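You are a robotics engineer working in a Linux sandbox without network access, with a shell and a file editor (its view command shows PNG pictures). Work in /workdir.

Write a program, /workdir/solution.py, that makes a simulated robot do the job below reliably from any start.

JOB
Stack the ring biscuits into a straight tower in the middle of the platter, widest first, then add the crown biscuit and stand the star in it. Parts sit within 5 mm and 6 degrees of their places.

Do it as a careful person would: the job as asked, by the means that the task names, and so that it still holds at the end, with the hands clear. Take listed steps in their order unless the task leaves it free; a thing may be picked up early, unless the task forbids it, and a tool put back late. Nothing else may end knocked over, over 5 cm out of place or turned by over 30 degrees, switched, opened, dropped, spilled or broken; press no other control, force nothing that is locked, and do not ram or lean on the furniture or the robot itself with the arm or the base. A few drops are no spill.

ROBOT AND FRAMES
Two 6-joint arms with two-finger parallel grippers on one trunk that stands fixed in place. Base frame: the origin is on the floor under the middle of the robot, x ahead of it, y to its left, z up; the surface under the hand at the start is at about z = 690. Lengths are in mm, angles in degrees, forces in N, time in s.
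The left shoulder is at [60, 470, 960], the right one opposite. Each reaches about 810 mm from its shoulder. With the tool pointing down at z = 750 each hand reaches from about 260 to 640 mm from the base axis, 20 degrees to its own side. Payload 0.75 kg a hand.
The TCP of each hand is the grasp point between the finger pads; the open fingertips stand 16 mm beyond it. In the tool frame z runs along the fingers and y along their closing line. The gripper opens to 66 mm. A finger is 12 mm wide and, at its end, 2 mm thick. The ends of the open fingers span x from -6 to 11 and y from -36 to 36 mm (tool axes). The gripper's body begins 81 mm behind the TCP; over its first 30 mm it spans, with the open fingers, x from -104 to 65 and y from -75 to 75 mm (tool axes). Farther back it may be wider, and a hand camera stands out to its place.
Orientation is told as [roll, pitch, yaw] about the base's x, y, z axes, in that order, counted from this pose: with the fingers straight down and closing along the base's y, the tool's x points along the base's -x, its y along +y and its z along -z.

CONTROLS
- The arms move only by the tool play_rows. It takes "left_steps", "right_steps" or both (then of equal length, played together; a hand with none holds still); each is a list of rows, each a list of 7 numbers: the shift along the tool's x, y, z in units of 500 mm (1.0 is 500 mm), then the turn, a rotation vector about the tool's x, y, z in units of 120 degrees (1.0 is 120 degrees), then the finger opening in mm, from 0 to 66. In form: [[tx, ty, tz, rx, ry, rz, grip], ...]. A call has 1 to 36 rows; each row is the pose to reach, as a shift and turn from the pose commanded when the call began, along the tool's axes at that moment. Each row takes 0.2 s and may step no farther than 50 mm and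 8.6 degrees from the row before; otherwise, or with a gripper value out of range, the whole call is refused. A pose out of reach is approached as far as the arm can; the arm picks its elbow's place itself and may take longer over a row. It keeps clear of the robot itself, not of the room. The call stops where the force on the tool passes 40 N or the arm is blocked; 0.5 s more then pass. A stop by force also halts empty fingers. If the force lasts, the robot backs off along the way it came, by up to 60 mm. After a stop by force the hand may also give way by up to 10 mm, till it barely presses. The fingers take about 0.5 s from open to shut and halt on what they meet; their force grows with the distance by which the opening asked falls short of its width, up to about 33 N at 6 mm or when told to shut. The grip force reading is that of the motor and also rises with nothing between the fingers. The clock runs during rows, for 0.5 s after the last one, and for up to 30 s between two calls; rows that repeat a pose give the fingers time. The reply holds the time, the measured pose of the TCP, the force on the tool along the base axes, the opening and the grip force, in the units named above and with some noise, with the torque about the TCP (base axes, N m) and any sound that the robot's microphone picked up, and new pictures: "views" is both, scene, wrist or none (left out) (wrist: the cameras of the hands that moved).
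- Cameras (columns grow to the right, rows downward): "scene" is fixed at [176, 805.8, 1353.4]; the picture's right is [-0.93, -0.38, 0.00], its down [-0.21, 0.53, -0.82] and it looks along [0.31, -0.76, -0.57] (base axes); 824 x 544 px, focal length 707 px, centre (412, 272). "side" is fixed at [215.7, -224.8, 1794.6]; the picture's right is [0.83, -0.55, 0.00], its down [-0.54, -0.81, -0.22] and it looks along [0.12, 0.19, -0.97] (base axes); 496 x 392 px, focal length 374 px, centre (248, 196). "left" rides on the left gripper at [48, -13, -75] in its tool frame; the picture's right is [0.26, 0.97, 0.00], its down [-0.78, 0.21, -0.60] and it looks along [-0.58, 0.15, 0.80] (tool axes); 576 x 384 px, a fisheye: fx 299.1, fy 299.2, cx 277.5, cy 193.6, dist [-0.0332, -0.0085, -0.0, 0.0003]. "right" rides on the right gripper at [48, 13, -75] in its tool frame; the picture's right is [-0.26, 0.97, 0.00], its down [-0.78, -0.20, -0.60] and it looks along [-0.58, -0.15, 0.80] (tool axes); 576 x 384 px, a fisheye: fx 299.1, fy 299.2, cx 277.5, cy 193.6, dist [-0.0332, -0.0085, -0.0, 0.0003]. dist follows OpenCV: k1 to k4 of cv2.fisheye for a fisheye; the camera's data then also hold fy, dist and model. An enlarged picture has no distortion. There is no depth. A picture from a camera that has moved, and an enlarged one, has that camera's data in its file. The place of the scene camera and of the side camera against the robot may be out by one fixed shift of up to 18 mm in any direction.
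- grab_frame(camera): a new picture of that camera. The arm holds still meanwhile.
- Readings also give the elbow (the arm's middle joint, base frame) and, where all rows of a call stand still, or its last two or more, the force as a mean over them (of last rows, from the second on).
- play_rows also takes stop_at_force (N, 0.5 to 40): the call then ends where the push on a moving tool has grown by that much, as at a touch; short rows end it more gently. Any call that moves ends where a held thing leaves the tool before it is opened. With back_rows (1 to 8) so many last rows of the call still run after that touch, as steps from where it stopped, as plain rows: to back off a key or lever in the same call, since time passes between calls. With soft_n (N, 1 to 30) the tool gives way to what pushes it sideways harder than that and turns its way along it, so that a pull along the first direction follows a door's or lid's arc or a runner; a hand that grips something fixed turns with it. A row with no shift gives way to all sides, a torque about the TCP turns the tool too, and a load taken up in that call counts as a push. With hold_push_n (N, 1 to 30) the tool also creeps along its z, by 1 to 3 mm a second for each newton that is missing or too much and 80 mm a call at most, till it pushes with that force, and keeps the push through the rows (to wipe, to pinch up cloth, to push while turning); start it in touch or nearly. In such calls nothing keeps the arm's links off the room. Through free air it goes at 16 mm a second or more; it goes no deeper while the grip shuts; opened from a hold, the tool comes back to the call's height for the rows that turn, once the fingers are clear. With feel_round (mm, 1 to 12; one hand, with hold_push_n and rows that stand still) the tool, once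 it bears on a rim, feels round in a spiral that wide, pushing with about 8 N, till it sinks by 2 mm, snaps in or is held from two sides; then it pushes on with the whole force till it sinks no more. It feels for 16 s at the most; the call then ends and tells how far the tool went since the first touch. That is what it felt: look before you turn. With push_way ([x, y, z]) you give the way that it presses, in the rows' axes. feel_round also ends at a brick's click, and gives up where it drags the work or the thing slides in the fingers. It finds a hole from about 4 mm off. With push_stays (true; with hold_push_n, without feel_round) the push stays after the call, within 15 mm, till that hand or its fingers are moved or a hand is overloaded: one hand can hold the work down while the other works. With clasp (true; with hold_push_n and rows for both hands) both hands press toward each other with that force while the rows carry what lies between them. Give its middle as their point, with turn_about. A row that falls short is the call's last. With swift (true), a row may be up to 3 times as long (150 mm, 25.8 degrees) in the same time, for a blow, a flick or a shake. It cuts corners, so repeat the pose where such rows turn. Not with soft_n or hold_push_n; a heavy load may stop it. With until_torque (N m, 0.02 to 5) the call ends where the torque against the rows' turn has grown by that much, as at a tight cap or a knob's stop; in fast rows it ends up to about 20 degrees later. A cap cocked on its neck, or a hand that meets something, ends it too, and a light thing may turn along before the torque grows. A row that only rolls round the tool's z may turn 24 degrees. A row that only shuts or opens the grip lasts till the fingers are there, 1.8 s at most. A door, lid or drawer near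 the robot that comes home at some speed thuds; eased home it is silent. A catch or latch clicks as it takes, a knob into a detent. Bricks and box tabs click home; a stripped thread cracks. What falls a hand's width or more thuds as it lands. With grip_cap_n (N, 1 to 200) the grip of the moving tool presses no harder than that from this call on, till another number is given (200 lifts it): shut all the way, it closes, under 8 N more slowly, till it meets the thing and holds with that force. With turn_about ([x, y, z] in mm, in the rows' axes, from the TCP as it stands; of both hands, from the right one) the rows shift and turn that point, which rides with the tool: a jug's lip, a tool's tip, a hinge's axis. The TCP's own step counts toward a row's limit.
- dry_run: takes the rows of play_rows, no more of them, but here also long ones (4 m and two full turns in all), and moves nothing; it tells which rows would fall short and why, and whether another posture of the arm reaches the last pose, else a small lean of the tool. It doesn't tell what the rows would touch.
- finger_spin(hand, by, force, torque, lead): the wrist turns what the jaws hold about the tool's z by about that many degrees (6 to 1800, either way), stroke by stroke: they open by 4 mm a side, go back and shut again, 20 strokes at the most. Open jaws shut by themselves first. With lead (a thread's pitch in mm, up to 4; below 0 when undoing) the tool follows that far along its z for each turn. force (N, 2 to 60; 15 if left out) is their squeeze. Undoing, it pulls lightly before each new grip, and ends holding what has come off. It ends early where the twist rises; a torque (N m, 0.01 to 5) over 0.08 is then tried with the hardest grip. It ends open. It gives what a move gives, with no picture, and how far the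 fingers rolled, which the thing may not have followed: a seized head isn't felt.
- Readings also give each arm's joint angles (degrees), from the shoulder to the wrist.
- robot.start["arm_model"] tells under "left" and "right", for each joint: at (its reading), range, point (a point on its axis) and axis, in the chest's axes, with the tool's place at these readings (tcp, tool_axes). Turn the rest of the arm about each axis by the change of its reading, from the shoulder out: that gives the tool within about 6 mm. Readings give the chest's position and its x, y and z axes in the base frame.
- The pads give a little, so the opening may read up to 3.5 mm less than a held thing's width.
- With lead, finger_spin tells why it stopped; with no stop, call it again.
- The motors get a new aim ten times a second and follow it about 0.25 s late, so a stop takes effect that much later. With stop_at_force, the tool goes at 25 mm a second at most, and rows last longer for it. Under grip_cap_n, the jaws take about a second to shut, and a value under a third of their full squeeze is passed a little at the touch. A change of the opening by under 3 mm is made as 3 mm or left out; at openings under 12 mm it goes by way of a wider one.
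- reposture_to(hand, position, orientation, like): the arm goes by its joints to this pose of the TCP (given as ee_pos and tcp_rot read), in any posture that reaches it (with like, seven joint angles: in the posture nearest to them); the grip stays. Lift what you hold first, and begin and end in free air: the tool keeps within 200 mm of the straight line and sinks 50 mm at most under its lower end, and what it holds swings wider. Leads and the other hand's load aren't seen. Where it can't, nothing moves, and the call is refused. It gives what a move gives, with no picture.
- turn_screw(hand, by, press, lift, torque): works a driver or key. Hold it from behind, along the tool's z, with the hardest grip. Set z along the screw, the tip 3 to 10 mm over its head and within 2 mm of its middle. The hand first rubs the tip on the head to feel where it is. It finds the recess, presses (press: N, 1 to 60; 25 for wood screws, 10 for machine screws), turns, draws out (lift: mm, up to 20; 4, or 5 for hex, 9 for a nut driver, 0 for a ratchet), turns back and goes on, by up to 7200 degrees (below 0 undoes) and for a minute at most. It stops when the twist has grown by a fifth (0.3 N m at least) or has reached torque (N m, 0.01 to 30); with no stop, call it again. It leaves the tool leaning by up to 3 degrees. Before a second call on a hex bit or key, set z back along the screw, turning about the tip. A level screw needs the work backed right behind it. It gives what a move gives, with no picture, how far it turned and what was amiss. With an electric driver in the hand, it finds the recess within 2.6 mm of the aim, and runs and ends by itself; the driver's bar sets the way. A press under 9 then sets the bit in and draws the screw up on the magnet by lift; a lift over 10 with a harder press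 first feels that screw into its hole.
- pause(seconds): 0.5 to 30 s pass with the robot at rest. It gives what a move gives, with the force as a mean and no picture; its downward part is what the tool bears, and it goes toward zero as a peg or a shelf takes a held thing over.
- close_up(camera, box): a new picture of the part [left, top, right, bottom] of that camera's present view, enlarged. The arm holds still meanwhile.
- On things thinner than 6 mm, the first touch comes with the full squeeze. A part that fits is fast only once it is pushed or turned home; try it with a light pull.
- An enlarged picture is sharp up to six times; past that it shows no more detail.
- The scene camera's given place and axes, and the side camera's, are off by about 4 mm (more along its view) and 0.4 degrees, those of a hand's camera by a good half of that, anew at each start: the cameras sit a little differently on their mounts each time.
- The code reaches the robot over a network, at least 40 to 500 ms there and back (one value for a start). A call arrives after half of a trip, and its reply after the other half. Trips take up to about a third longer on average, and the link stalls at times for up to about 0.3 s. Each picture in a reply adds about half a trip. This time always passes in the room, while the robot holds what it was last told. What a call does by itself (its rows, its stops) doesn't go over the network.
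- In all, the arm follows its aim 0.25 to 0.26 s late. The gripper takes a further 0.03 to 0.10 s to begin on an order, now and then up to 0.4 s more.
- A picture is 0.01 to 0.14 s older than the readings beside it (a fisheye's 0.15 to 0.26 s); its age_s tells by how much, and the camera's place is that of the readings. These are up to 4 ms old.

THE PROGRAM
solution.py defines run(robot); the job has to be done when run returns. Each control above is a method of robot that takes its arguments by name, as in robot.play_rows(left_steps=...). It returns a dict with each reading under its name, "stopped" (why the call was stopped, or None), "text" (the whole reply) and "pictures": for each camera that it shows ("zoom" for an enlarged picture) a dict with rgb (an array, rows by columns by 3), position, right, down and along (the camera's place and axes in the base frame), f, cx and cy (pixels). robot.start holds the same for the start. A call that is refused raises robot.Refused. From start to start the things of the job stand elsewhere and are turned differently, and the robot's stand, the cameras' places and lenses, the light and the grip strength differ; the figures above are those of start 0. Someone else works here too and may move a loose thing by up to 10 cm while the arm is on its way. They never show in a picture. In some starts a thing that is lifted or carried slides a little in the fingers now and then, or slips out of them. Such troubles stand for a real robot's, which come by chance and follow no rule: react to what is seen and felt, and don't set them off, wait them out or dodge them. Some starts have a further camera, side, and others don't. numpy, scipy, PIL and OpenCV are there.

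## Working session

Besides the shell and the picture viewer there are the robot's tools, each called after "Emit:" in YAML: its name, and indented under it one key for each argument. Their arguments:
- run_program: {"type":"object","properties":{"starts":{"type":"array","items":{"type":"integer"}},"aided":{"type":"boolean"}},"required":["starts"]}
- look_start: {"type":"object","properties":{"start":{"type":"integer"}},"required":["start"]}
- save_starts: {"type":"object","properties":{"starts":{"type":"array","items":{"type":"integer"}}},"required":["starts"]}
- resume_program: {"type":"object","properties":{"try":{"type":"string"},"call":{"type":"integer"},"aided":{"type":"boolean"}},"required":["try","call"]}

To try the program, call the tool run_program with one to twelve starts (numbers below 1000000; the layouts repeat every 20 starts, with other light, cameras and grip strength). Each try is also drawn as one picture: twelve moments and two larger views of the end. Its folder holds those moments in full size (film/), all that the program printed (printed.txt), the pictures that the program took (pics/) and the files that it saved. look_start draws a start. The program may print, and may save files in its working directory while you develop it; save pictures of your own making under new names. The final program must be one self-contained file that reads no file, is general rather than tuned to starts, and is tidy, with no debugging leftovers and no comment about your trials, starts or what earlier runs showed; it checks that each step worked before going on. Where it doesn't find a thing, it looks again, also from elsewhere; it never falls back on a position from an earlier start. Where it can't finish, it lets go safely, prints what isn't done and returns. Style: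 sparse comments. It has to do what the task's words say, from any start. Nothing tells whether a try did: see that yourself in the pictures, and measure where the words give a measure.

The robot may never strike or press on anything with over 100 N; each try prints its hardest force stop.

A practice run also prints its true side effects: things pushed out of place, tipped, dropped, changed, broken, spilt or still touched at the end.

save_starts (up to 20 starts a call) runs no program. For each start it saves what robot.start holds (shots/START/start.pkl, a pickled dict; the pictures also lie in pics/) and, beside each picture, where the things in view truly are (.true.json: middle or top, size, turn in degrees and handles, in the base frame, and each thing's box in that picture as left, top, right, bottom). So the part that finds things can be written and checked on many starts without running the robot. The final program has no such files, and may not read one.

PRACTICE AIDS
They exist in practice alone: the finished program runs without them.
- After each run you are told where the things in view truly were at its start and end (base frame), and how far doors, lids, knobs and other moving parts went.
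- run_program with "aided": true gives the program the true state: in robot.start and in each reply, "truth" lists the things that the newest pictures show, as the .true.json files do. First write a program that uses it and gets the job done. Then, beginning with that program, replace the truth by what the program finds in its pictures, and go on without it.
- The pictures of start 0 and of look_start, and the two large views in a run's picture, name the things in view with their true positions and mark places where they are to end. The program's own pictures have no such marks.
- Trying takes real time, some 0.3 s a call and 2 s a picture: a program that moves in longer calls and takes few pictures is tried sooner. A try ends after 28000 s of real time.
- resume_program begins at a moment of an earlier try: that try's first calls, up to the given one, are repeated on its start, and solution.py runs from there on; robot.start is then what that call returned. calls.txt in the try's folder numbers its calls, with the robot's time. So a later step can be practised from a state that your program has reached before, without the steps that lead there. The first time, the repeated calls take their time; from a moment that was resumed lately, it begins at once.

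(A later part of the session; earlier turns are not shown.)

```bash
cd /workdir; ls; ls dev; wc -l dev/main.py; sed -n 1,480p dev/main.py
```

```text
dev
pics
runs
shots
solution.py
start0
a.png
a1.py
base.py
cal1.pkl
cal1.py
cal2.py
cal3.py
cal4.pkl
cal4.py
cal5.py
cal6.py
col.py
col2.py
col3.py
dbg.py
drop.py
e1.py
e2.py
e3.py
ed.py
exp.py
fr.py
fr2.py
fr3.py
fr4.py
fr5.py
fr6.py
fr7.pkl
fr7.py
fr8.py
fr9.py
h1.py
hook.py
kin.py
m.png
m0.png
m1.png
m2.png
m3.png
main.py
main_v1.py
main_v2.py
main_v3.py
main_v4.py
main_v5.py
main_v6.py
mk.sh
mkd.sh
mont.py
p085.png
p091.png
p156.png
p256.png
p401.png
p529.png
p615.png
pt.py
shape.npy
show1.py
snap.pkl
st.py
st2.py
star1.py
star2.py
sum.py
t1.py
t2.py
t3.py
t4.py
t5.py
tip.py
vis0.py
w0.png
w1.png
1406 dev/main.py
"""Stack the ring biscuits on the platter, add the crown and stand the star in it.

Outlines seen by the hand cameras feed one Kalman filter that holds the poses of the parts and
the errors of both arms. Grasps and moves are planned in that corrected frame (mm, radians).
"""
from contextlib import suppress

import cv2
import numpy as np
from scipy.ndimage import map_coordinates
from scipy.optimize import least_squares
from scipy.spatial import cKDTree
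from scipy.spatial.transform import Rotation

DEG = np.pi / 180
BOARD = 702.0
STAND_EDGE, STAND_TOP = 186.0, 850.0
REACH = 599.0
NEAR = 400.0
OPEN = 66.0
SQUEEZE = 12.0
DOUGH, PALE, RED = range(3)
BOARD_COLOUR = np.array([94, 130, 159], np.float32)

FINGER_OUTLINE = np.array([[8.35, 11.9, -4], [4.95, 1.5, 16], [4.95, 0.12, 16],
                           [-4.95, 0.12, 16], [-11.55, 1.7, -4]])
FINGER = np.array([[5, 0, 16], [-5, 0, 16], [5, 2, 16], [-5, 2, 16], [7, 7, 6], [-8, 7, 6], [7, 0, 6],
                   [-8, 0, 6], [10, 12, -10], [-14, 12, -10], [22, 18, -35], [-22, 18, -35]], float)
BODY = np.array([[x, y, z] for xs, ys, zs in (
    ((-18, 18), (-75, -38, 0, 38, 75), (-81, -105)), ((35, 63), (-26, 0, 26), (-66, -100)),
    ((-115, -70), (-25, 25), (-98, -150)), ((-30, 45), (-35, 35), (-130, -170, -220)))
    for x in xs for y in ys for z in zs], float)


class Trouble(Exception):
    """A step did not work; the job looks again and retries."""


class Stuck(Exception):
    """The job cannot go on."""


def turn(vector):
    return Rotation.from_rotvec(vector).as_matrix()


def euler(order, *angles):
    angles = np.stack(np.broadcast_arrays(*angles), -1)
    flat = Rotation.from_euler(order, angles.reshape(-1, len(order))).as_matrix()
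    return flat.reshape(angles.shape[:-1] + (3, 3))


def frame(rotation=np.eye(3), place=(0, 0, 0)):
    place = np.asarray(place, float)
    pose = np.zeros(np.broadcast_shapes(rotation.shape[:-2], place.shape[:-1]) + (4, 4))
    pose[..., :3, :3], pose[..., :3, 3], pose[..., 3, 3] = rotation, place, 1
    return pose


def spin(angle):
    return frame(euler('Z', angle))


def nudge(six):
    return frame(turn(six[..., 3:]), six[..., :3])


def raised(pose, height):
    pose = pose.copy()
    pose[..., 2, 3] += height
    return pose


def apply(pose, points):
    return points @ np.swapaxes(pose[..., :3, :3], -1, -2) + pose[..., None, :3, 3]


def difference(a, b):
    """Shift and rotation vector, in base axes, that lead from pose a to pose b."""
    rotation = b[..., :3, :3] @ np.swapaxes(a[..., :3, :3], -1, -2)
    return np.concatenate([b[..., :3, 3] - a[..., :3, 3], Rotation.from_matrix(rotation).as_rotvec()], -1)


def tool_axes(yaw, lean):
    """Fingers down and closing sideways, their tips leaning towards the yaw direction."""
    return euler('ZY', yaw, np.pi - np.asarray(lean))


def circle(radius, height, count=36):
    angle = np.arange(count) * 2 * np.pi / count
    return np.c_[radius * np.cos(angle), radius * np.sin(angle), np.full(count, height)]


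def fingers(shape, opening):
    one = shape + [0, opening / 2, 0]
    return np.vstack([one, one * [1, -1, 1]])


def rounded_box(a, b, radius):
    a, b = a + radius, b + radius
    return np.hypot(np.maximum(a, 0), np.maximum(b, 0)) + np.minimum(np.maximum(a, b), 0) - radius


inv = np.linalg.inv
norm = np.linalg.norm


def warmth(colour):
    return (colour[..., 0] - colour[..., 2]) / (colour[..., 0] + colour[..., 2] + 20)


def redness(colour):
    return (colour[..., 0] - colour[..., 1]) / (colour[..., 0] + colour[..., 1] + 20)


def camera_pose(picture):
    axes = np.c_[picture['right'], picture['down'], picture['along']]
    return frame(Rotation.from_matrix(axes).as_matrix(), picture['position'])


class View:
    """One picture, balanced on the board's blue: its colour classes and the outline points between them."""

    def __init__(self, picture, tint=1):
        self.focal = np.array([picture['f'], picture.get('fy', picture['f'])])
        self.centre = np.array([picture['cx'], picture['cy']])
        self.dist = picture.get('dist')
        image = cv2.GaussianBlur(picture['rgb'].astype(np.float32), (0, 0), 0.7)
        board = (warmth(image * tint) < -0.15) & (image[..., 2] > 60)
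        self.tint = BOARD_COLOUR / np.median(image[board], 0) if board.mean() > 0.05 else tint
        self.image = image = image * self.tint
        red, green, blue = np.moveaxis(image, 2, 0)
        warm, light = warmth(image), image.mean(2)
        self.blue = (warm < -0.13) & (blue > 50)
        self.dough = (warm > 0.2) & (green - blue > 0.25 * (red - blue))
        self.red = (redness(image) > 0.31) & ~self.dough
        self.pale = (np.abs(warm) < 0.11) & (light > 147)
        self.dark = (image.max(2) < 79) & (np.abs(warm) < 0.15)
        self.board = (warm < -0.18) & (light > 80)
        self.bare = self.board | (cv2.erode(self.pale.astype(np.uint8), np.ones((5, 5))) > 0)

        found = []
        spot, normal, inner, outer = self.trace(self.dough, warmth)
        bright = (np.abs(warmth(outer)) < 0.14) & (outer.mean(1) > 102)
        keep = (warmth(inner) > 0.28) & ((warmth(outer) < -0.12) | bright)
        found += [(spot[keep], normal[keep], DOUGH), (spot[keep & bright], -normal[keep & bright], PALE)]
        spot, normal, inner, outer = self.trace(self.blue, warmth)
        keep = (warmth(inner) < -0.16) & (np.abs(warmth(outer)) < 0.1) & (outer.mean(1) > 102)
        found.append((spot[keep], -normal[keep], PALE))
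        spot, normal, inner, outer = self.trace(self.red, redness)
        gloss = (redness(outer) > 0.08) & (outer[:, 1] - outer[:, 2] < 0.3 * (outer[:, 0] - outer[:, 2]))
        keep = (redness(inner) > 0.36) & (outer.max(1) > 83) & ~gloss
        found.append((spot[keep], normal[keep], RED))

        self.spot, normal = np.vstack([f[0] for f in found]), np.vstack([f[1] for f in found])
        self.kind = np.concatenate([np.full(len(f[0]), f[2]) for f in found])
        self.ray = self.rays(self.spot)
        across = self.rays(self.spot + normal) - self.ray
        self.pixel = norm(across, axis=1)
        self.outward = across / self.pixel[:, None]
        self.breadth = np.minimum(self.run(self.spot, normal), self.run(self.spot, -normal)) * self.pixel

    def colours(self, spot, normal, steps):
        line = np.vstack([spot[:, None] + normal[:, None] * steps[:, None], np.zeros((1, len(steps), 2))])
        return cv2.remap(self.image, line[:32000].astype(np.float32), None, cv2.INTER_LINEAR,
                         borderMode=cv2.BORDER_REPLICATE)[:-1]

    def run(self, spot, way):
        """How many pixels one colour lasts beside each point; lines of icing are told by this."""
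        steps = np.arange(3.0, 40)
        warm = warmth(self.colours(spot, way, steps))
        changed = np.abs(warm - warm[:, :1]) > 0.17
        return np.where(changed.any(1), steps[changed.argmax(1)], 1e3)

    def trace(self, mask, tone):
        """Sub-pixel points on the border of a mask, their normals and the colours on both sides."""
        mask = mask.astype(np.uint8)
        lines = [c[:, 0] for c in cv2.findContours(mask, cv2.RETR_LIST, cv2.CHAIN_APPROX_NONE)[0] if len(c) > 20]
        spot = np.vstack(lines + [np.zeros((1, 2), int)])[::2]
        spot = spot[(spot > 5).all(1) & (spot < np.array(mask.shape[::-1]) - 6).all(1)][:7000]
        soft = cv2.GaussianBlur(mask.astype(np.float32), (0, 0), 1.6)
        normal = -np.dstack([cv2.Sobel(soft, -1, 1, 0), cv2.Sobel(soft, -1, 0, 1)])[spot[:, 1], spot[:, 0]]
        normal /= norm(normal, axis=1)[:, None] + 1e-9
        steps = np.arange(-3, 4.6, 0.5)
        colour = self.colours(spot, normal, steps)
        inner, outer = colour[:, :3].mean(1), colour[:, -3:].mean(1)
        side = (tone(colour) - tone((inner + outer) / 2)[:, None]) * np.sign(tone(inner) - tone(outer))[:, None]
        first = np.maximum(np.argmax(side < 0, 1), 1)
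        before, after = side[np.arange(len(spot)), [first - 1, first]]
        clean = (before >= 0) & (after < 0) & (np.diff(side < 0).sum(1) == 1) & normal.any(1)
        spot = spot + normal * (steps[first - 1] + 0.5 * before / (before - after + 1e-9))[:, None]
        return spot[clean], normal[clean], inner[clean], outer[clean]

    def bend(self, angle):
        if self.dist is None:
            return np.tan(angle)
        return angle * (1 + np.polyval([*self.dist[::-1], 0], angle ** 2))

    def rays(self, spots):
        flat = (spots - self.centre) / self.focal
        radius = norm(flat, axis=1) + 1e-9
        angle = np.arctan(radius)
        if self.dist is not None:
            for _ in range(10):
                angle += radius - self.bend(angle)
        return np.c_[flat * (np.sin(angle) / radius)[:, None], np.cos(angle)]

    def project(self, camera, points):
        local = apply(inv(camera), points)
        radius = norm(local[..., :2], axis=-1, keepdims=True) + 1e-9
        angle = np.minimum(np.arctan2(radius, local[..., 2:]), 1.4)
        return self.centre + self.focal * local[..., :2] * self.bend(angle) / radius

    def sample(self, layer, camera, points, outside=False):
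        column, row = np.moveaxis(np.round(self.project(camera, points)).astype(int), -1, 0)
        inside = (column >= 0) & (row >= 0) & (column < layer.shape[1]) & (row < layer.shape[0])
        return np.where(inside, layer[row * inside, column * inside], outside)


class Plan:
    """A view seen from straight above, on a level plane, in cells of 2 mm."""
    CELL = 2.0
    GRID = np.stack(np.meshgrid(np.arange(100, 850, CELL), np.arange(-700, 700, CELL), indexing='ij'), -1)

    def __init__(self, view, camera, height):
        self.points = np.c_[self.GRID.reshape(-1, 2), np.full(self.GRID.size // 2, height)]
        steep = norm(self.points[:, :2] - camera[:2, 3], axis=1) < 2.2 * (camera[2, 3] - height)
        self.spots = view.project(camera, self.points).astype(np.float32)
        self.spots[~steep] = -1

    def layer(self, mask):
        spots = self.spots.reshape(self.GRID.shape)
        return cv2.remap(mask.astype(np.float32), spots, None, cv2.INTER_LINEAR)

    def band(self, layer, inner, outer):
        """Mean of a layer over a circular band round each cell."""
        axis = np.arange(-int(outer / self.CELL), int(outer / self.CELL) + 1) * self.CELL
        radius = np.hypot(*np.meshgrid(axis, axis))
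        kernel = ((radius >= inner) & (radius <= outer)).astype(np.float32)
        return cv2.filter2D(layer, -1, kernel / kernel.sum(), borderType=cv2.BORDER_CONSTANT)

    def peaks(self, score, count, least):
        score, found = score.copy(), []
        for _ in range(count):
            cell = np.unravel_index(score.argmax(), score.shape)
            if score[cell] > least:
                found.append((float(score[cell]), self.GRID[cell]))
            cv2.circle(score, (int(cell[1]), int(cell[0])), 8, -9, -1)
        return found

    def platter_score(self, view):
        return self.band(self.layer(view.pale), 70, 80) * self.band(self.layer(view.blue), 96, 110)


class Part:
    """A round part: a ring with a rounded wall or, with no hole, a disc."""
    STEP = 3.0
    SPINS = np.arange(-180, 180, 10) * DEG

    def __init__(self, name, kinds, hole, radius, height, top_round=1, foot_round=1):
        self.name, self.kinds, self.hole, self.radius, self.half = name, kinds, hole, radius, height / 2
        self.top_round, self.foot_round = top_round, foot_round
        self.size = np.hypot(radius, self.half)
        self.probes = circle(radius - 7.5, self.half - 4)
        self.hull = np.vstack([circle(radius, z, 16) for z in (-self.half, self.half)])
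        self.slot = self.axes = self.hand = None
        self.known = self.stacked = False
        self.tries = 0

    def distance(self, points):
        out, z = np.hypot(points[..., 0], points[..., 1]), points[..., 2]
        wall = np.maximum(out - self.radius, self.hole - out) if self.hole else out - self.radius
        upper = z > min(0, self.half - self.top_round)
        return rounded_box(wall, np.where(upper, z, -z) - self.half, np.where(upper, self.top_round, self.foot_round))

    def graze(self, origin, rays):
        """For each ray: its least distance from the surface, how far out that is, and the normal there."""
        depth = -rays @ origin
        for steps in (np.arange(-self.size, self.size, self.STEP), np.linspace(-0.8, 0.8, 9) * self.STEP):
            trial = np.maximum(depth[:, None] + steps, 20)
            gaps = self.distance(origin + trial[..., None] * rays[:, None])
            depth = trial[np.arange(len(rays)), gaps.argmin(1)]
        near = (origin + depth[:, None] * rays)[:, None]
        normal = self.distance(near + 0.4 * np.eye(3)) - self.distance(near - 0.4 * np.eye(3))
        normal -= rays * (normal * rays).sum(1)[:, None]
        return gaps.min(1), depth, normal / (norm(normal, axis=1)[:, None] + 1e-9)

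    def grasps(self):
        """Tool poses in the part's frame, each with the opening to come in with and a cost."""
        found = []
        for lean in np.arange(-35, 46, 5) * DEG:
            axes, slope = tool_axes(0, lean), abs(np.sin(lean))
            ahead, level = 4.5 * np.sin(lean), 2.5 + 5 * slope - self.half
            if 2 * self.radius < OPEN - 10:
                holds = [(0, min(OPEN, 2 * self.radius + 14))]
            else:
                inner = np.sqrt(self.hole ** 2 - (6.5 + 5 * slope) ** 2)
                play = min(7, 0.28 * self.hole)
                holds = [(s * (inner + self.radius) / 2, self.radius - inner + 2 * play) for s in (1, -1)]
            for aside, opening in holds:
                pose = frame(axes, np.array([ahead, aside, level]) - 16 * axes[:, 2])
                found.append((pose, opening, ((lean / DEG - 8) / 20) ** 2))
        return found


class Star(Part):
    """The star on its collar and stem; x runs across its face and z up from its middle."""
    STEP = 1.2
    SPINS = np.array([0, np.pi])
    SEAT, STEM = 16.0, 28.0

    def __init__(self):
        super().__init__('star', (RED, PALE), 0, 19, 38)
        self.size = self.SEAT + self.STEM + 2
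        self.probes = circle(7, 0, 12)[:, [0, 2, 1]]
        self.hull = np.vstack([circle(19, 0, 8)[:, [0, 2, 1]], circle(8, -self.SEAT, 8),
                               [0, 0, -self.SEAT - self.STEM]])

    def distance(self, points):
        x, y, z = np.moveaxis(points, -1, 0)
        angle = np.abs((np.arctan2(x, z) + 36 * DEG) % (72 * DEG) - 36 * DEG)
        u, v = np.hypot(x, z) * np.sin(angle), np.hypot(x, z) * np.cos(angle) - 18.5
        du, dv = 8.6 * np.sin(36 * DEG), 8.6 * np.cos(36 * DEG) - 18.5
        along = np.clip((u * du + v * dv) / (du * du + dv * dv), 0, 1)
        outline = np.hypot(u - along * du, v - along * dv) * np.sign(v * du - u * dv)
        out = np.hypot(x, y)
        return np.minimum.reduce([rounded_box(outline, np.abs(y) - 3.25, 0),
                                  rounded_box(out - 7.8, np.abs(z + self.SEAT - 2.5) - 2.5, 1),
                                  rounded_box(out - 3, np.abs(z + self.SEAT + self.STEM / 2 - 2) - self.STEM / 2 - 2, 2.9)])

    def grasps(self):
        """By its faces or, for a star that lies on one of them, by its two side points."""
        found = []
        for lean in np.arange(0, 71, 10) * DEG:
            axes = tool_axes(0, lean)
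            found.append((frame(axes, -10 * axes[:, 2]), 30, ((lean / DEG - 30) / 22) ** 2))
        for lean in np.array([-65, -55, -45, 55, 60, 65, 70]) * DEG:
            axes = tool_axes(np.pi / 2, lean)
            found.append((frame(axes, [0, 0, 5.7] - 15.3 * axes[:, 2]), 52, 16))
        return found


class Arm:
    """Kinematics of one arm, and moves that allow for the sag and the friction of its joints."""
    SPREAD = np.r_[np.full(6, 2.5 * DEG), np.full(3, 0.3 * DEG), 7, 7, 7, 0.3 * DEG, 0.3 * DEG, 1e-4,
                   np.full(3, 3.5), np.full(3, 0.3 * DEG), np.full(3, 0.5), np.full(3, 0.15 * DEG)]
    OFFSET, FLEX, BASE, MOUNT, JITTER = slice(0, 6), slice(6, 9), slice(9, 15), slice(15, 21), slice(21, 27)
    JOINTS = [0, 1, 3, 4, 5, 6]
    MARGIN = np.array([6, 1.5, 6, 6, 6, 6]) * DEG
    SAG = 0.63 * DEG
    FRICTION = np.array([[0.28, 0.1, 0.42, 0.1, 0.06, 0.25], [0, 0.335, 0, 0, 0.35, 0]])
    SLACK = np.array([0.05, 0.05, 0.08, 0.1, 0.1, 0.15]) * DEG

    def __init__(self, robot, name):
        self.robot, self.name = robot, name
        self.side = 1 if name == 'left' else -1
        self.sign = np.array([-self.side, 1, 1, -self.side, 1, -self.side])
        model = robot.start['arm_model'][name]
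        shoulder, elbow, wrist = np.array(model['point'])[[1, 3, 5]]
        self.shoulder = shoulder + robot.start['chest position']
        self.links = norm([elbow - shoulder, wrist - elbow, model['tcp'] - wrist], axis=1)
        self.crank = np.arccos((elbow - shoulder)[2] / self.links[0]) * np.sign((elbow - shoulder)[0])
        self.crank -= model['at'][1] * DEG
        self.limits = np.array(model['range'])[self.JOINTS].T * DEG
        self.errors = self.slot = None
        self.grip, self.load, self.taken = OPEN, None, None
        self.read(robot.start)
        self.command = self.resting()
        self.seen_at, self.lens = self.q, View(robot.start['pictures'][name])
        self.mount = inv(self.reading) @ camera_pose(robot.start['pictures'][name])
        self.eye = self.mount.copy()

    def read(self, reply):
        axes = Rotation.from_euler('xyz', reply[self.name + '_tcp_rot'], degrees=True).as_matrix()
        self.reading = frame(axes @ tool_axes(0, 0), reply[self.name + '_ee_pos'])
        self.opening = reply[self.name + '_opening']
        q = np.array(reply[self.name + '_joint angles'])[self.JOINTS] * DEG * self.sign
        weight = np.r_[np.full(3, 1 / 0.12), np.full(3, 1 / (0.05 * DEG))]
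        pose = self.forward(q)
        slope = difference(pose, self.forward(q + 1e-5 * np.eye(6))).T / 1e-5 * weight[:, None]
        miss = difference(pose, self.reading) * weight
        self.q = q + np.linalg.solve(slope.T @ slope + np.eye(6) / (0.04 * DEG) ** 2, slope.T @ miss)

    def points(self, q):
        """Elbow, wrist and tool axes."""
        q = np.moveaxis(q, -1, 0)
        elbow = self.shoulder + self.links[0] * euler('ZY', q[0], q[1] + self.crank)[..., 2]
        forearm = euler('ZY', q[0], q[1] + q[2])
        return elbow, elbow + self.links[1] * forearm[..., 2], forearm @ euler('ZYZ', *q[3:])

    def forward(self, q):
        _, wrist, axes = self.points(q)
        return frame(axes, wrist + self.links[2] * axes[..., 2])

    def backward(self, pose):
        upper, lower, hand = self.links
        x, y, z = np.moveaxis(pose[..., :3, 3] - hand * pose[..., :3, 2] - self.shoulder, -1, 0)
        bend = np.arccos(np.clip((x * x + y * y + z * z - upper ** 2 - lower ** 2) / (2 * upper * lower), -1, 0.975))
        rise = np.arctan2(np.hypot(x, y), z) - np.arctan2(lower * np.sin(bend), upper + lower * np.cos(bend))
        yaw = np.arctan2(y, x)
        w = np.swapaxes(euler('ZY', yaw, rise + bend), -1, -2) @ pose[..., :3, :3]
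        return np.stack([yaw, rise - self.crank, bend + self.crank, np.arctan2(w[..., 1, 2], w[..., 0, 2]),
                         np.arccos(np.clip(w[..., 2, 2], -1, 1)), np.arctan2(w[..., 2, 1], -w[..., 2, 0])], -1)

    def weight(self, q):
        """Gravity load on each joint, in rough units."""
        elbow, wrist, axes = self.points(q)
        ahead = np.stack([np.cos(q[..., 0]), np.sin(q[..., 0]), 0 * q[..., 0]], -1)
        upper, lower, hand = [(v * ahead).sum(-1) / 300 for v in
                              (elbow - self.shoulder, wrist - elbow, self.links[2] * axes[..., 2])]
        twist = np.cross(wrist - elbow, axes[..., 2])[..., 2] / -400
        return np.stack([0 * hand, 1.4 * upper + lower + 0.2 * hand, lower + 0.2 * hand, twist, hand, 0 * hand], -1)

    def bias(self, q, errors):
        flex = np.zeros(errors.shape[:-1] + (6,))
        flex[..., [1, 2, 4]] = errors[..., self.FLEX]
        return errors[..., self.OFFSET] + flex * self.weight(q)

    def ends(self, errors):
        base = frame(place=self.shoulder) @ nudge(errors[..., self.BASE]) @ frame(place=-self.shoulder)
        return base, self.mount @ nudge(errors[..., self.MOUNT]) @ nudge(errors[..., self.JITTER])

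    def camera(self, q=None, errors=None):
        q, errors = self.q if q is None else q, self.errors if errors is None else errors
        base, mount = self.ends(errors)
        return base @ self.forward(q + self.bias(q, errors)) @ mount

    def tool(self, q=None):
        """The true pose of the fingers."""
        return self.camera(q) @ inv(self.eye)

    def solve(self, pose):
        base, mount = self.ends(self.errors)
        q = self.backward(inv(base) @ pose @ self.eye @ inv(mount))
        return q - self.bias(q - self.errors[self.OFFSET], self.errors)

    def strain(self, q):
        """Cost of postures; infinite beyond reach and near the joints' limits."""
        span = np.maximum(*[norm(self.points(q + shift)[1] - self.shoulder, axis=-1)
                            for shift in (0, self.errors[self.OFFSET])])
        within = ((q > self.limits[0] + self.MARGIN) & (q < self.limits[1] - self.MARGIN)).all(-1)
        cost = (np.maximum(span - 550, 0) / 22) ** 2 + (np.maximum(span - 582, 0) / 5) ** 2
        cost += (np.maximum(q[..., 1] / DEG - 62, 0) / 5) ** 2 + (np.maximum(30 - q[..., 4] / DEG, 0) / 15) ** 2
        cost += (q[..., 3] / 1.5) ** 2 + (q[..., 5] / 2) ** 2
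        return np.where(within & (span < REACH) & (q[..., 4] > 15 * DEG), cost, np.inf)

    def anchor(self):
        """Give an absolute command, so that later relative rows start from a known pose."""
        pose = self.resting()
        angles = Rotation.from_matrix(pose[:3, :3] @ tool_axes(0, 0)).as_euler('xyz', degrees=True)
        with suppress(self.robot.Refused):
            reply = self.robot.reposture_to(hand=self.name, position=pose[:3, 3].tolist(), orientation=angles.tolist())
            self.read(reply)
            self.command = self.resting() if reply['stopped'] else pose

    def resting(self):
        """The command under which the arm would sag to where it is."""
        return self.forward(self.q - self.SAG * self.weight(self.q))

    def send(self, poses, **options):
        even, last = [], self.command
        for pose in poses:
            step = difference(last, pose)
            count = int(max(norm(step[:3]) / 48, norm(step[3:]) / (8.2 * DEG))) + 1
            even += [frame(turn(step[3:] * s) @ last[:3, :3], last[:3, 3] + step[:3] * s)
                     for s in np.arange(1, count + 1) / count]
            last = pose
        for first in range(0, len(even), 36):
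            batch = np.array(even[first:first + 36])
            steps = difference(np.eye(4), inv(self.command) @ batch) / np.repeat([500, 120 * DEG], 3)
            rows = np.c_[steps, np.full(len(steps), self.grip)].tolist()
            try:
                reply = self.robot.play_rows(**{self.name + '_steps': rows}, **options)
            except self.robot.Refused as refusal:
                raise Trouble(refusal) from refusal
            self.command = batch[-1]
            self.read(reply)
            if reply['stopped']:
                self.command = self.resting()
                raise Trouble(f"the {self.name} arm stopped: {reply['stopped']}")
```

```bash
cd /workdir; sed -n 480,950p dev/main.py
```

```text
                raise Trouble(f"the {self.name} arm stopped: {reply['stopped']}")

    def follow(self, path):
        """Play joint angles, each led by the friction that it has to overcome."""
        weight = self.weight(path)
        band = (self.FRICTION[0] + self.FRICTION[1] * np.abs(weight)) * DEG
        last, way, aims = self.q, np.zeros(6), []
        for q, load, width in zip(path, weight, band):
            moves = np.abs(q - last) > self.SLACK
            way, last = np.where(moves, np.sign(q - last), way), np.where(moves, q, last)
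            aims.append(q - self.SAG * load + way * width)
        self.send(self.forward(np.array(aims + aims[-1:])))

    def glide(self, pose, pace=8.0):
        """A straight move of the true tool."""
        start = self.tool()
        step = difference(start, pose)
        count = int(1.3 * max(norm(step[:3]) / pace, norm(step[3:]) / (0.25 * pace * DEG))) + 2
        share = np.sin(np.arange(1, count + 1) / count * 1.2)[:, None] / np.sin(1.2)
        self.follow(self.solve(frame(turn(share * step[3:]) @ start[:3, :3], start[:3, 3] + share * step[:3])))

    def miss(self, pose):
        return norm((self.tool() - pose)[:3, 3])

    def settle(self, pose, within):
        """Small corrections scatter; so try a few and take the first good one."""
        for attempt in range(6):
            if self.miss(pose) < within + 0.2 * attempt:
                break
            self.follow(self.solve(frame(self.tool()[:3, :3], pose[:3, 3]))[None])
        return self.miss(pose)

        self.grip = opening
        self.send([self.command] * 3, grip_cap_n=SQUEEZE)


class World:
    """Kalman filter over the errors of the arms and the poses of the parts."""

    def __init__(self, arms):
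        self.arms = arms
        self.platter = Part('platter', (PALE,), 0, 84.7, 12, 2.5, 2.5)
        self.holder = Part('holder', (DOUGH,), 0, 16, 32)
        self.biscuits = [Part(f'ring {n + 1}', (DOUGH,), 52.05 - 4 * n, 66.95 - 4 * n, 12.93, 4.2, 4.2) for n in range(11)]
        self.biscuits.append(Part('crown', (DOUGH,), 0, 23.2, 18, 11.5, 4))
        self.star = Star()
        self.parts = parts = [self.platter, *self.biscuits, self.star, self.holder]
        size = len(Arm.SPREAD)
        self.x = np.zeros(size * len(arms) + 6 * len(parts))
        self.cover = np.diag(np.r_[np.tile(Arm.SPREAD, len(arms)), np.ones(6 * len(parts))] ** 2)
        for n, arm in enumerate(arms):
            arm.slot = np.arange(n * size, (n + 1) * size)
            arm.errors = self.x[n * size:(n + 1) * size]
        for n, part in enumerate(parts):
            part.slot, part.axes = size * len(arms) + 6 * n + np.arange(6), np.eye(3)
        self.blue, self.board = np.zeros(Plan.GRID.shape[:2], np.float32), Plan.GRID[[0, -1], [0, -1]]

    def known(self):
        return [part for part in self.parts if part.known]

    def grip(self, part):
        """The filter's own pose of a part: in the tool's frame while it is held."""
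        return nudge(self.x[part.slot]) @ frame(part.axes)

    def pose(self, part):
        return part.hand.tool() @ self.grip(part) if part.hand else self.grip(part)

    def chart(self, view, arm):
        """Note the extent of the board."""
        self.blue = np.maximum(self.blue, Plan(view, arm.camera(), BOARD).layer(view.board))
        solid = cv2.morphologyEx((self.blue > 0.5).astype(np.uint8), cv2.MORPH_OPEN, np.ones((7, 7)))
        count, labels = cv2.connectedComponents(cv2.dilate(solid, np.ones((15, 15))))
        if count > 1:
            cells = Plan.GRID[(labels == np.bincount(labels[solid > 0]).argmax()) & (solid > 0)]
            self.board = np.array([cells.min(0), cells.max(0)])

    def floor(self, points, margin):
        """Height of whatever stands under the points, or within a margin of them."""
        x, y = points[..., 0], points[..., 1]
        leaflet = np.clip(BOARD + 2 * (x + margin - self.board[1, 0] - 16), BOARD, 960)
        height = np.where(np.abs(y - self.board[:, 1].mean()) < 260 + margin, leaflet, BOARD)
        height = np.where(x < STAND_EDGE, STAND_TOP, height)
        for part in self.known():
            if not part.hand:
                pose = self.pose(part)
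                over = np.hypot(x - pose[0, 3], y - pose[1, 3]) < part.radius + margin
                height = np.where(over, np.maximum(height, apply(pose, part.hull)[:, 2].max()), height)
        return height

    def reset(self, slot, value, spread):
        self.x[slot] = value
        self.cover[slot] = self.cover[:, slot] = 0
        self.cover[slot, slot] = np.square(spread)

    def put(self, part, pose, across, height=0.2, tilt=0.3, yaw=0.3):
        part.axes, part.known = pose[:3, :3].copy(), True
        self.reset(part.slot, np.r_[pose[:3, 3], 0, 0, 0], [across, across, height, tilt * DEG, tilt * DEG, yaw * DEG])

    def loosen(self, part, across, height=0, tilt=0):
        """Allow that a part has shifted; a held one turns about the fingertips."""
        spread = np.diag([across, across, height] + [tilt * DEG] * 3)
        if part.hand:
            spread[:3, 3:] = np.cross(spread[3:, 3:], self.x[part.slot[:3]] - [0, 0, 12]).T
        self.cover[np.ix_(part.slot, part.slot)] += spread @ spread.T

    def age(self):
        """What the arm model leaves unexplained fades as an arm moves on."""
        for arm in self.arms:
            slot = arm.slot[Arm.JITTER]
            kept = 0.97 * np.exp(-np.abs(arm.q - arm.seen_at).max() / (25 * DEG))
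            self.x[slot] *= kept
            self.cover[slot] *= kept
            self.cover[:, slot] *= kept
            self.cover[slot, slot] += (1 - kept ** 2) * Arm.SPREAD[Arm.JITTER] ** 2
            self.cover[arm.slot[:6], arm.slot[:6]] += (1 - kept) * (0.01 * DEG) ** 2
            arm.seen_at = arm.q

    def pin(self, slot):
        """Take the present values as exact; this fixes the free origin of the frame."""
        gain = self.cover[:, slot] @ inv(self.cover[np.ix_(slot, slot)] * 1.0001)
        self.cover -= gain @ self.cover[slot]

    def match(self, view, camera, parts, usable, margin):
        """Give each outline point to the part whose surface its ray passes most closely."""
        rays = view.ray @ camera[:3, :3].T
        owner, gap = np.full(len(rays), -1), np.full(len(rays), 1e3)
        depth, normal = np.full(len(rays), 100.0), np.zeros_like(rays)
        for n, part in enumerate(parts):
            pose = self.pose(part)
            offset = pose[:3, 3] - camera[:3, 3]
            ahead = rays @ offset
            near = np.flatnonzero(usable & np.isin(view.kind, part.kinds) & (ahead > -part.size)
                                  & (offset @ offset - ahead ** 2 < (part.size + margin) ** 2))
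            if len(near):
                g, d, u = part.graze(-offset @ pose[:3, :3], rays[near] @ pose[:3, :3])
                better = (g < gap[near]) & (view.breadth[near] * d > 2.5)
                near = near[better]
                owner[near], gap[near], depth[near], normal[near] = n, g[better], d[better], u[better] @ pose[:3, :3].T
        agrees = (normal * (view.outward @ camera[:3, :3].T)).sum(1) > 0.4
        return owner, gap, depth, normal, agrees

    def motion(self, arm, offset=np.eye(4)):
        """How a frame that rides with an arm's camera moves with the filter's state."""
        slope = np.zeros((6, len(self.x)))
        shifted = arm.camera(errors=arm.errors + 1e-5 * np.eye(len(arm.errors)))
        slope[:, arm.slot] = difference(arm.camera() @ offset, shifted @ offset).T / 1e-5
        return slope

    def part_motion(self, part):
        arm = part.hand
        slope = self.motion(arm, inv(arm.eye) @ self.grip(part)) if arm else np.zeros((6, len(self.x)))
        slope[:, part.slot] = np.kron(np.eye(2), arm.tool()[:3, :3] if arm else np.eye(3))
        return slope

    def fit(self, view, arm, parts, usable=True):
        """Iterated, robust filter update from one view."""
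        prior, cover, size = self.x.copy(), self.cover, len(self.x)
        margin = 50.0
        for stage in range(14):
            camera = arm.camera()
            if stage % 4 == 0:
                own_motion = self.motion(arm)
                motions = [np.vstack([own_motion, -self.part_motion(part)]) for part in parts]
            owner, gap, depth, normal, agrees = self.match(view, camera, parts, usable, margin)
            lever = depth[:, None] * (view.ray @ camera[:3, :3].T)
            information, pull, widest = np.zeros((size, size)), np.zeros(size), 0
            for n, (part, motion) in enumerate(zip(parts, motions)):
                own = (owner == n) & agrees
                if not own.any():
                    continue
                u, reach = normal[own], lever[own] + camera[:3, 3] - self.pose(part)[:3, 3]
                slope = np.c_[u, np.cross(lever[own], u), u, np.cross(reach, u)]
                doubt = ((slope @ (motion @ cover @ motion.T)) * slope).sum(1)
                doubt = np.minimum(2 * doubt, 30 ** 2) * 0.45 ** stage
                pixel = view.pixel[own] * depth[own]
                scale = 0.9 ** 2 + pixel ** 2 + doubt
                weight = np.minimum(pixel, 1) / 6 / (0.35 ** 2 + (0.5 * pixel) ** 2 + doubt / 20)
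                weight /= (1 + gap[own] ** 2 / scale) ** 2
                information += motion.T @ (slope.T @ (slope * weight[:, None])) @ motion
                pull -= motion.T @ (slope.T @ (weight * gap[own]))
                widest = max(widest, scale.max())
            margin = 4 + 3 * np.sqrt(widest)
            after = np.linalg.solve(np.eye(size) + cover @ information, cover)
            step = prior + after @ (pull + information @ (self.x - prior)) - self.x
            self.x += step
            if widest < 9 and stage > 4 and np.abs(step).max() < 0.03:
                break
        self.cover = (after + after.T) / 2

    def supports(self, view, arm, parts, usable=True):
        """For each part: the outline length that agrees with it, its share of what lies near, how far round it goes."""
        camera, found = arm.camera(), {}
        owner, gap, depth, _, agrees = self.match(view, camera, parts, usable, 7)
        pixel = view.pixel * depth
        for n, part in enumerate(parts):
            near = (owner == n) & (gap < 6)
            good = near & agrees & (np.abs(gap) < 1.0 + pixel)
            local = apply(inv(self.pose(part)) @ camera, view.ray[good] * depth[good, None])
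            sectors = np.unique(np.floor(np.arctan2(local[:, 1], local[:, 0]) / (20 * DEG)))
            found[part] = 2 * pixel[good].sum(), (pixel[good].sum() + 1e-3) / (pixel[near].sum() + 1e-3), len(sectors) / 18
        return found

    def support(self, view, arm, part, usable=True):
        return self.supports(view, arm, [part] + [p for p in self.known() if p is not part], usable)[part]

    def denied(self, view, arm, part):
        """Whether the picture shows bare ground where the part is taken to be."""
        camera, pose = arm.camera(), self.pose(part)
        if part is self.holder or norm(pose[:3, 3] - camera[:3, 3]) > NEAR:
            return False
        probes = apply(pose, part.probes)
        hits = view.sample((view.dough, view.pale, view.red)[part.kinds[0]], camera, probes).sum()
        misses = view.sample(view.board if part is self.platter else view.bare, camera, probes).sum()
        return misses >= 6 and misses > 0.3 * hits

    def vanished(self, view, arm):
        """The parts that are not where they were; of the tower only the top is in doubt."""
        gone = []
        buried = [part for part in self.parts if part.stacked][:-1]
        for part, (length, share, _) in self.supports(view, arm, self.known()).items():
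            if part.hand or part in buried or share > 0.75 and length > 2 * part.radius:
                continue
            misfit = part.hole and not part.stacked and share < 0.6 and length > 4 * part.radius * share
            if misfit or self.denied(view, arm, part):
                gone.append(part)
        return gone

    def test(self, view, arm, part, guess, spread, usable):
        """Fit a guess without keeping it; gives the pose that it led to and its support."""
        saved = self.x.copy(), self.cover.copy(), part.axes, part.known
        self.put(part, guess, *spread)
        self.fit(view, arm, [part], usable)
        pose, support = self.pose(part), self.support(view, arm, part, usable)
        if self.denied(view, arm, part):
            support = 0, 0, 0
        self.x[:], self.cover, part.axes, part.known = saved
        return pose, *support

    def search_platter(self, view, arm):
        plan = Plan(view, arm.camera(), BOARD + 10)
        for _, place in plan.peaks(plan.platter_score(view), 1, 0.15):
            pose, _, share, around = self.test(view, arm, self.platter, frame(place=[*place, BOARD + 6]), (6,), True)
            if share > 0.7 and around > 0.45:
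                shift = np.r_[(pose - self.pose(self.platter))[:2, 3], 0]
                for part in [self.platter] + [p for p in self.parts if p.stacked]:
                    yield part, frame(place=shift) @ self.pose(part), (3, 0.2, 0.2)

    def unexplained(self, view, arm):
        return self.match(view, arm.camera(), self.known(), True, 4)[1] > 2.5

    def search_flat(self, view, arm, missing):
        """Look for biscuits that lie flat on the board."""
        camera, free = arm.camera(), self.unexplained(view, arm)
        plan = Plan(view, camera, BOARD + 7)
        dough, bare = plan.layer(view.dough), plan.layer(view.blue | view.pale)
        for part in self.biscuits:
            if part.known and not part.hand and not part.stacked:
                dough[part.distance(apply(inv(self.pose(part)), plan.points)).reshape(dough.shape) < 3] = 0
        guesses = []
        for part in missing:
            score = plan.band(dough - bare, part.hole + 1, part.radius - 1)
            score += 0.5 * plan.band(bare - dough, part.radius + 3, part.radius + 9)
            score += 0.5 * (plan.band(bare - dough, part.hole - 9, part.hole - 3) if part.hole else score / 2)
            guesses += [(value, place, part) for value, place in plan.peaks(score, 2, 0.6)
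                        if norm([*place, BOARD] - camera[:3, 3]) < NEAR
                        and (np.abs(np.clip(place, *self.board) - place) < 20).all()]
        for _, place, part in sorted(guesses, key=lambda guess: -guess[0]):
            if not part.known:
                guess, spread = frame(place=[*place, BOARD + part.half]), (4, 0.2, 0.3)
                pose, _, share, around = self.test(view, arm, part, guess, spread, free)
                if around > 0.6 and share > 0.75:
                    yield part, pose, spread
                    free &= self.unexplained(view, arm)

    def rests(self, part, pose):
        """Whether a part at this pose lies on the table, the board or another part."""
        hull = apply(pose, part.hull)
        gaps = [p.distance(apply(inv(self.pose(p)), hull)).min() for p in self.known() if not p.hand]
        return -8 < min(gaps, default=9) and -17 < min(gaps + [hull[:, 2].min() - BOARD]) < 6

    def search_fallen(self, view, arm, part, spot):
        """Match a biscuit's outline against the many ways in which it could lie round a spot."""
        camera, free = arm.camera(), self.unexplained(view, arm)
        column, row = view.spot[free & (view.kind == DOUGH) & (view.breadth > 0.012)].astype(int).T
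        apart = np.ones(view.dough.shape, np.uint8)
        apart[row, column] = 0
        apart = cv2.distanceTransform(apart, cv2.DIST_L2, 5) / view.focal[0]
        core = circle(part.radius - 7.3, 0, 24)

        def score(six, blur):
            line = apply(nudge(six), core)
            sight = line - camera[:3, 3]
            across = np.cross(sight, np.roll(line, 1, 1) - np.roll(line, -1, 1))
            across *= 7.3 / norm(across, axis=-1, keepdims=True)
            gaps = view.sample(apart, camera, np.array([line + across, line - across]), 1) * norm(sight, axis=-1)
            return np.exp(-(gaps / blur) ** 2).sum((0, 2)) - 2 * view.sample(view.bare, camera, line).sum(1)

        random = np.random.default_rng(0)
        six = random.normal(0, 1, (15000, 6)) * [60, 60, 0, 0.4, 0.4, 0] + [*spot, 0, 0, 0, 0]
        line = apply(nudge(six), core)
        six[:, 2] = (self.floor(line, -6) - line[..., 2]).max(1) + part.half
        for blur in (6, 5, 4, 3, 2.5, 2):
            best = six[np.argsort(-score(six, blur))[:60]]
            six = np.repeat(best, 50, 0) + random.normal(0, 0.7 * blur, (3000, 6)) * [1, 1, 1, 0.025, 0.025, 0]
        for guess in nudge(best[::20]):
            pose, length, share, _ = self.test(view, arm, part, guess, (4, 5, 8), free)
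            if share > 0.75 and length > 1.8 * part.radius and self.rests(part, pose):
                yield part, pose, (4, 5, 8)
                return

    def search_star(self, view, arm):
        """At first the star stands in its holder; later it may stand in the crown too, or lie anywhere."""
        camera, tests = arm.camera(), []
        ways = [(p, self.pose(p)[2, 3] + p.half + Star.SEAT, 0) for p in (self.holder, self.biscuits[-1])
                if p.known and (p.stacked or p is self.holder)]
        ways = ways + [(None, BOARD + 5, 90)] if self.holder.known else [(None, BOARD + 48, 0)]
        for base, height, tilt in ways:
            plan = Plan(view, camera, height)
            for _, place in plan.peaks(plan.band(plan.layer(view.red), 0, 14), 1, 0.2):
                near = norm(place - self.pose(base)[:2, 3]) < 20 if base else norm(place - camera[:2, 3]) < 220
                spread = (6, 8, 15, 15) if tilt else (6, 0.3, 0.5, 25)
                for yaw in range(0, 360 if tilt else 180, 24 if tilt else 45) if near else ():
                    guess = frame(euler('ZX', yaw * DEG, tilt * DEG), [*place, height])
                    tests.append((*self.test(view, arm, self.star, guess, spread, True), spread))
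        if tests:
            pose, length, share, _, spread = max(tests, key=lambda test: test[1])
            if length > 60 and share > 0.7:
                yield self.star, pose, spread
                if not self.holder.known:
                    yield self.holder, frame(place=[*pose[:2, 3], BOARD + 16]), (1,)

    def search(self, view, arm, sought):
        if not self.platter.known:
            yield from self.search_platter(view, arm)
        missing = [part for part in self.biscuits if not part.known]
        if missing:
            yield from self.search_flat(view, arm, missing)
        if sought and sought[0] in self.biscuits and not sought[0].known:
            yield from self.search_fallen(view, arm, *sought)
        if not self.star.known:
            yield from self.search_star(view, arm)

    def observe(self, view, arm, only=None, sought=None):
        """Update from a hand camera's view; unless only some parts count, drop what has gone and look for it."""
        self.age()
        x, cover = self.x.copy(), self.cover.copy()
        self.fit(view, arm, [p for p in self.known() if only is None or p in only])
        if only:
            return
        gone, found = self.vanished(view, arm), []
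        for part in gone:
            if self.platter.known or not part.stacked:
                part.known = part.stacked = False
        for part, pose, spread in self.search(view, arm, sought):
            self.put(part, pose, *spread)
            found.append((part, pose, spread))
        if gone or found:
            self.x[:], self.cover = x, cover
            for part, pose, spread in found:
                self.put(part, pose, *spread)
            self.fit(view, arm, self.known())


class Job:
    def __init__(self, robot):
        self.robot = robot
        self.arms = [Arm(robot, 'left'), Arm(robot, 'right')]
        self.world = World(self.arms)
        self.platter, self.star, self.holder = self.world.platter, self.world.star, self.world.holder
        self.crown = self.world.biscuits[-1]
        self.order = [*self.world.biscuits, self.star]
        self.facing = None
        self.surveyed = self.doubtful = False
        self.parked = set()
        self.random = np.random.default_rng(0)

    # Keeping clear

    def cost(self, arm, poses, opening, part=None, play=1.2):
        """Cost of standing at these tool poses; infinite where the arm cannot or would touch something."""
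        q = arm.solve(poses)
        cost = arm.strain(q)
        fine = np.isfinite(cost)
        if not fine.any():
            return cost
        poses, q = poses[fine], q[fine]
        body = apply(poses, BODY)
        room = (body[..., 2] - self.world.floor(body, 18)).min(-1)
        edge = np.minimum(body[..., 0], apply(arm.forward(q), BODY)[..., 0])
        edge = np.where(body[..., 2] < STAND_TOP + 70, edge, 1e3).min(-1) - STAND_EDGE
        tips = apply(poses, fingers(FINGER, opening))
        free = np.minimum(tips[..., 2] - BOARD + 2, tips[..., 0] - STAND_EDGE).min(-1)
        tips = np.concatenate([tips, tips + [0, 0, 12], tips + [0, 0, 30]], -2)
        for other in self.world.known():
            pose = self.world.pose(other)
            near = norm(poses[:, :3, 3] - pose[:3, 3], axis=1).min() < other.size + 90
            if near and other is not part and not other.hand:
                free = np.minimum(free, other.distance(apply(inv(pose), tips)).min(-1))
        tight = np.maximum(1 - room / 35, 0) * 2 + np.maximum(1 - edge / 20, 0) * 2 + np.maximum(1 - free / 4, 0) * 3
        cost[fine] += np.where((room > 12) & (edge > 4) & (free > play), tight, np.inf)
        return cost

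    def travel(self, arm, pose):
        """Move through the joints to a pose, rising wherever something is in the way."""
        self.parked.discard(arm)
        goal = arm.solve(pose)
        path = arm.tool(np.linspace(arm.q, goal, 50))
        shape = np.vstack([BODY, fingers(FINGER, max(arm.grip, arm.opening))])
        if arm.load:
            shape = np.vstack([shape, apply(self.world.grip(arm.load), arm.load.hull)])
        points = apply(path, shape)
        lift = np.maximum(self.world.floor(points, 16) + 18 - points[..., 2], 0).max(1)
        run = np.r_[0, np.cumsum(norm(np.diff(points[..., :2], axis=0), axis=-1).max(1))]
        lift = (lift - 1.5 * np.maximum(np.abs(run[:, None] - run) - 8, 0)).max(1)
        route = np.vstack([arm.q, arm.solve(raised(path, lift)), goal])
        steps = difference(arm.tool(route[:-1]), arm.tool(route[1:]))
        pace = 20 if arm.load else 30
        rows = np.maximum(norm(steps[:, :3], axis=1) / pace, norm(steps[:, 3:], axis=1) / (0.2 * pace * DEG))
        rows = np.r_[0, np.cumsum(rows + 1e-6)]
        count = int(rows[-1]) + 4
        speed = np.minimum(np.minimum(np.arange(1, count + 1), np.arange(count, 0, -1) * 0.6) / 2, 1)
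        at = np.cumsum(speed) / speed.sum() * rows[-1]
        arm.follow(np.stack([np.interp(at, rows, joint) for joint in route.T], -1))
        if arm.miss(pose) > 15:
            raise Trouble(f'the {arm.name} arm fell short')

    def park(self, arm):
        if arm not in self.parked:
            self.travel(arm, frame(tool_axes(0, 0), [350, arm.side * 450, 980]))
            self.parked.add(arm)

    def use(self, arm):
        self.park(self.arms[arm is self.arms[0]])

    # Looking

    def grab(self, arm):
        arm.lens = View(self.robot.grab_frame(camera=arm.name)['pictures'][arm.name], arm.lens.tint)
        return arm.lens

    def zoom(self, arm, box):
        return View(self.robot.close_up(camera=arm.name, box=box)['pictures']['zoom'], arm.lens.tint)

    def look(self, arm, only=None, sought=None):
        view = self.grab(arm)
        self.world.observe(view, arm, only, sought)
        return view

    def peer(self, arm, parts):
        """Look at an enlarged picture of the star and of what lies under it."""
        camera, point = arm.camera(), self.world.pose(self.star)[:3] @ [0, 0, -22, 1]
        size = np.array(arm.lens.image.shape[1::-1])
        half = np.clip(50 * arm.lens.focal[0] / norm(point - camera[:3, 3]), 48, size.min() / 2)
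        spot = np.clip(arm.lens.project(camera, point[None])[0], half, size - half)
        view = self.zoom(arm, np.r_[spot - half, spot + half].astype(int).tolist())
        self.world.observe(view, arm, parts)
        return view

    def aim(self, arm, point, distance, lean=0, aside=0, beside=None):
        """Bring the hand camera to look at a point, from about the wished distance and direction."""
        bearing = np.arctan2(*(point - arm.shoulder)[1::-1])
        yaws, leans, spans = np.meshgrid(np.arange(-90, 91, 15), np.arange(-20, 41, 10), [1, 1.25, 1.6])
        yaws, leans, spans = yaws.ravel(), leans.ravel(), spans.ravel()
        sight = arm.eye[:3, 3] + distance * spans[:, None] * np.array([-0.36, 0.13 * arm.side, 0.92])
        poses = frame(tool_axes(bearing + yaws * DEG, leans * DEG), point) @ frame(place=-sight)
        cost = self.cost(arm, raised(poses, -15), OPEN) + arm.strain(arm.solve(poses))
        cost += ((yaws - aside) / 25) ** 2 + ((leans - lean) / 12) ** 2 + 6 * (spans - 1)
        if beside:
            shape = np.vstack([BODY, fingers(FINGER, OPEN)])
            apart = cKDTree(apply(beside.tool(), shape)).query(apply(poses, shape))[0].min(1)
```

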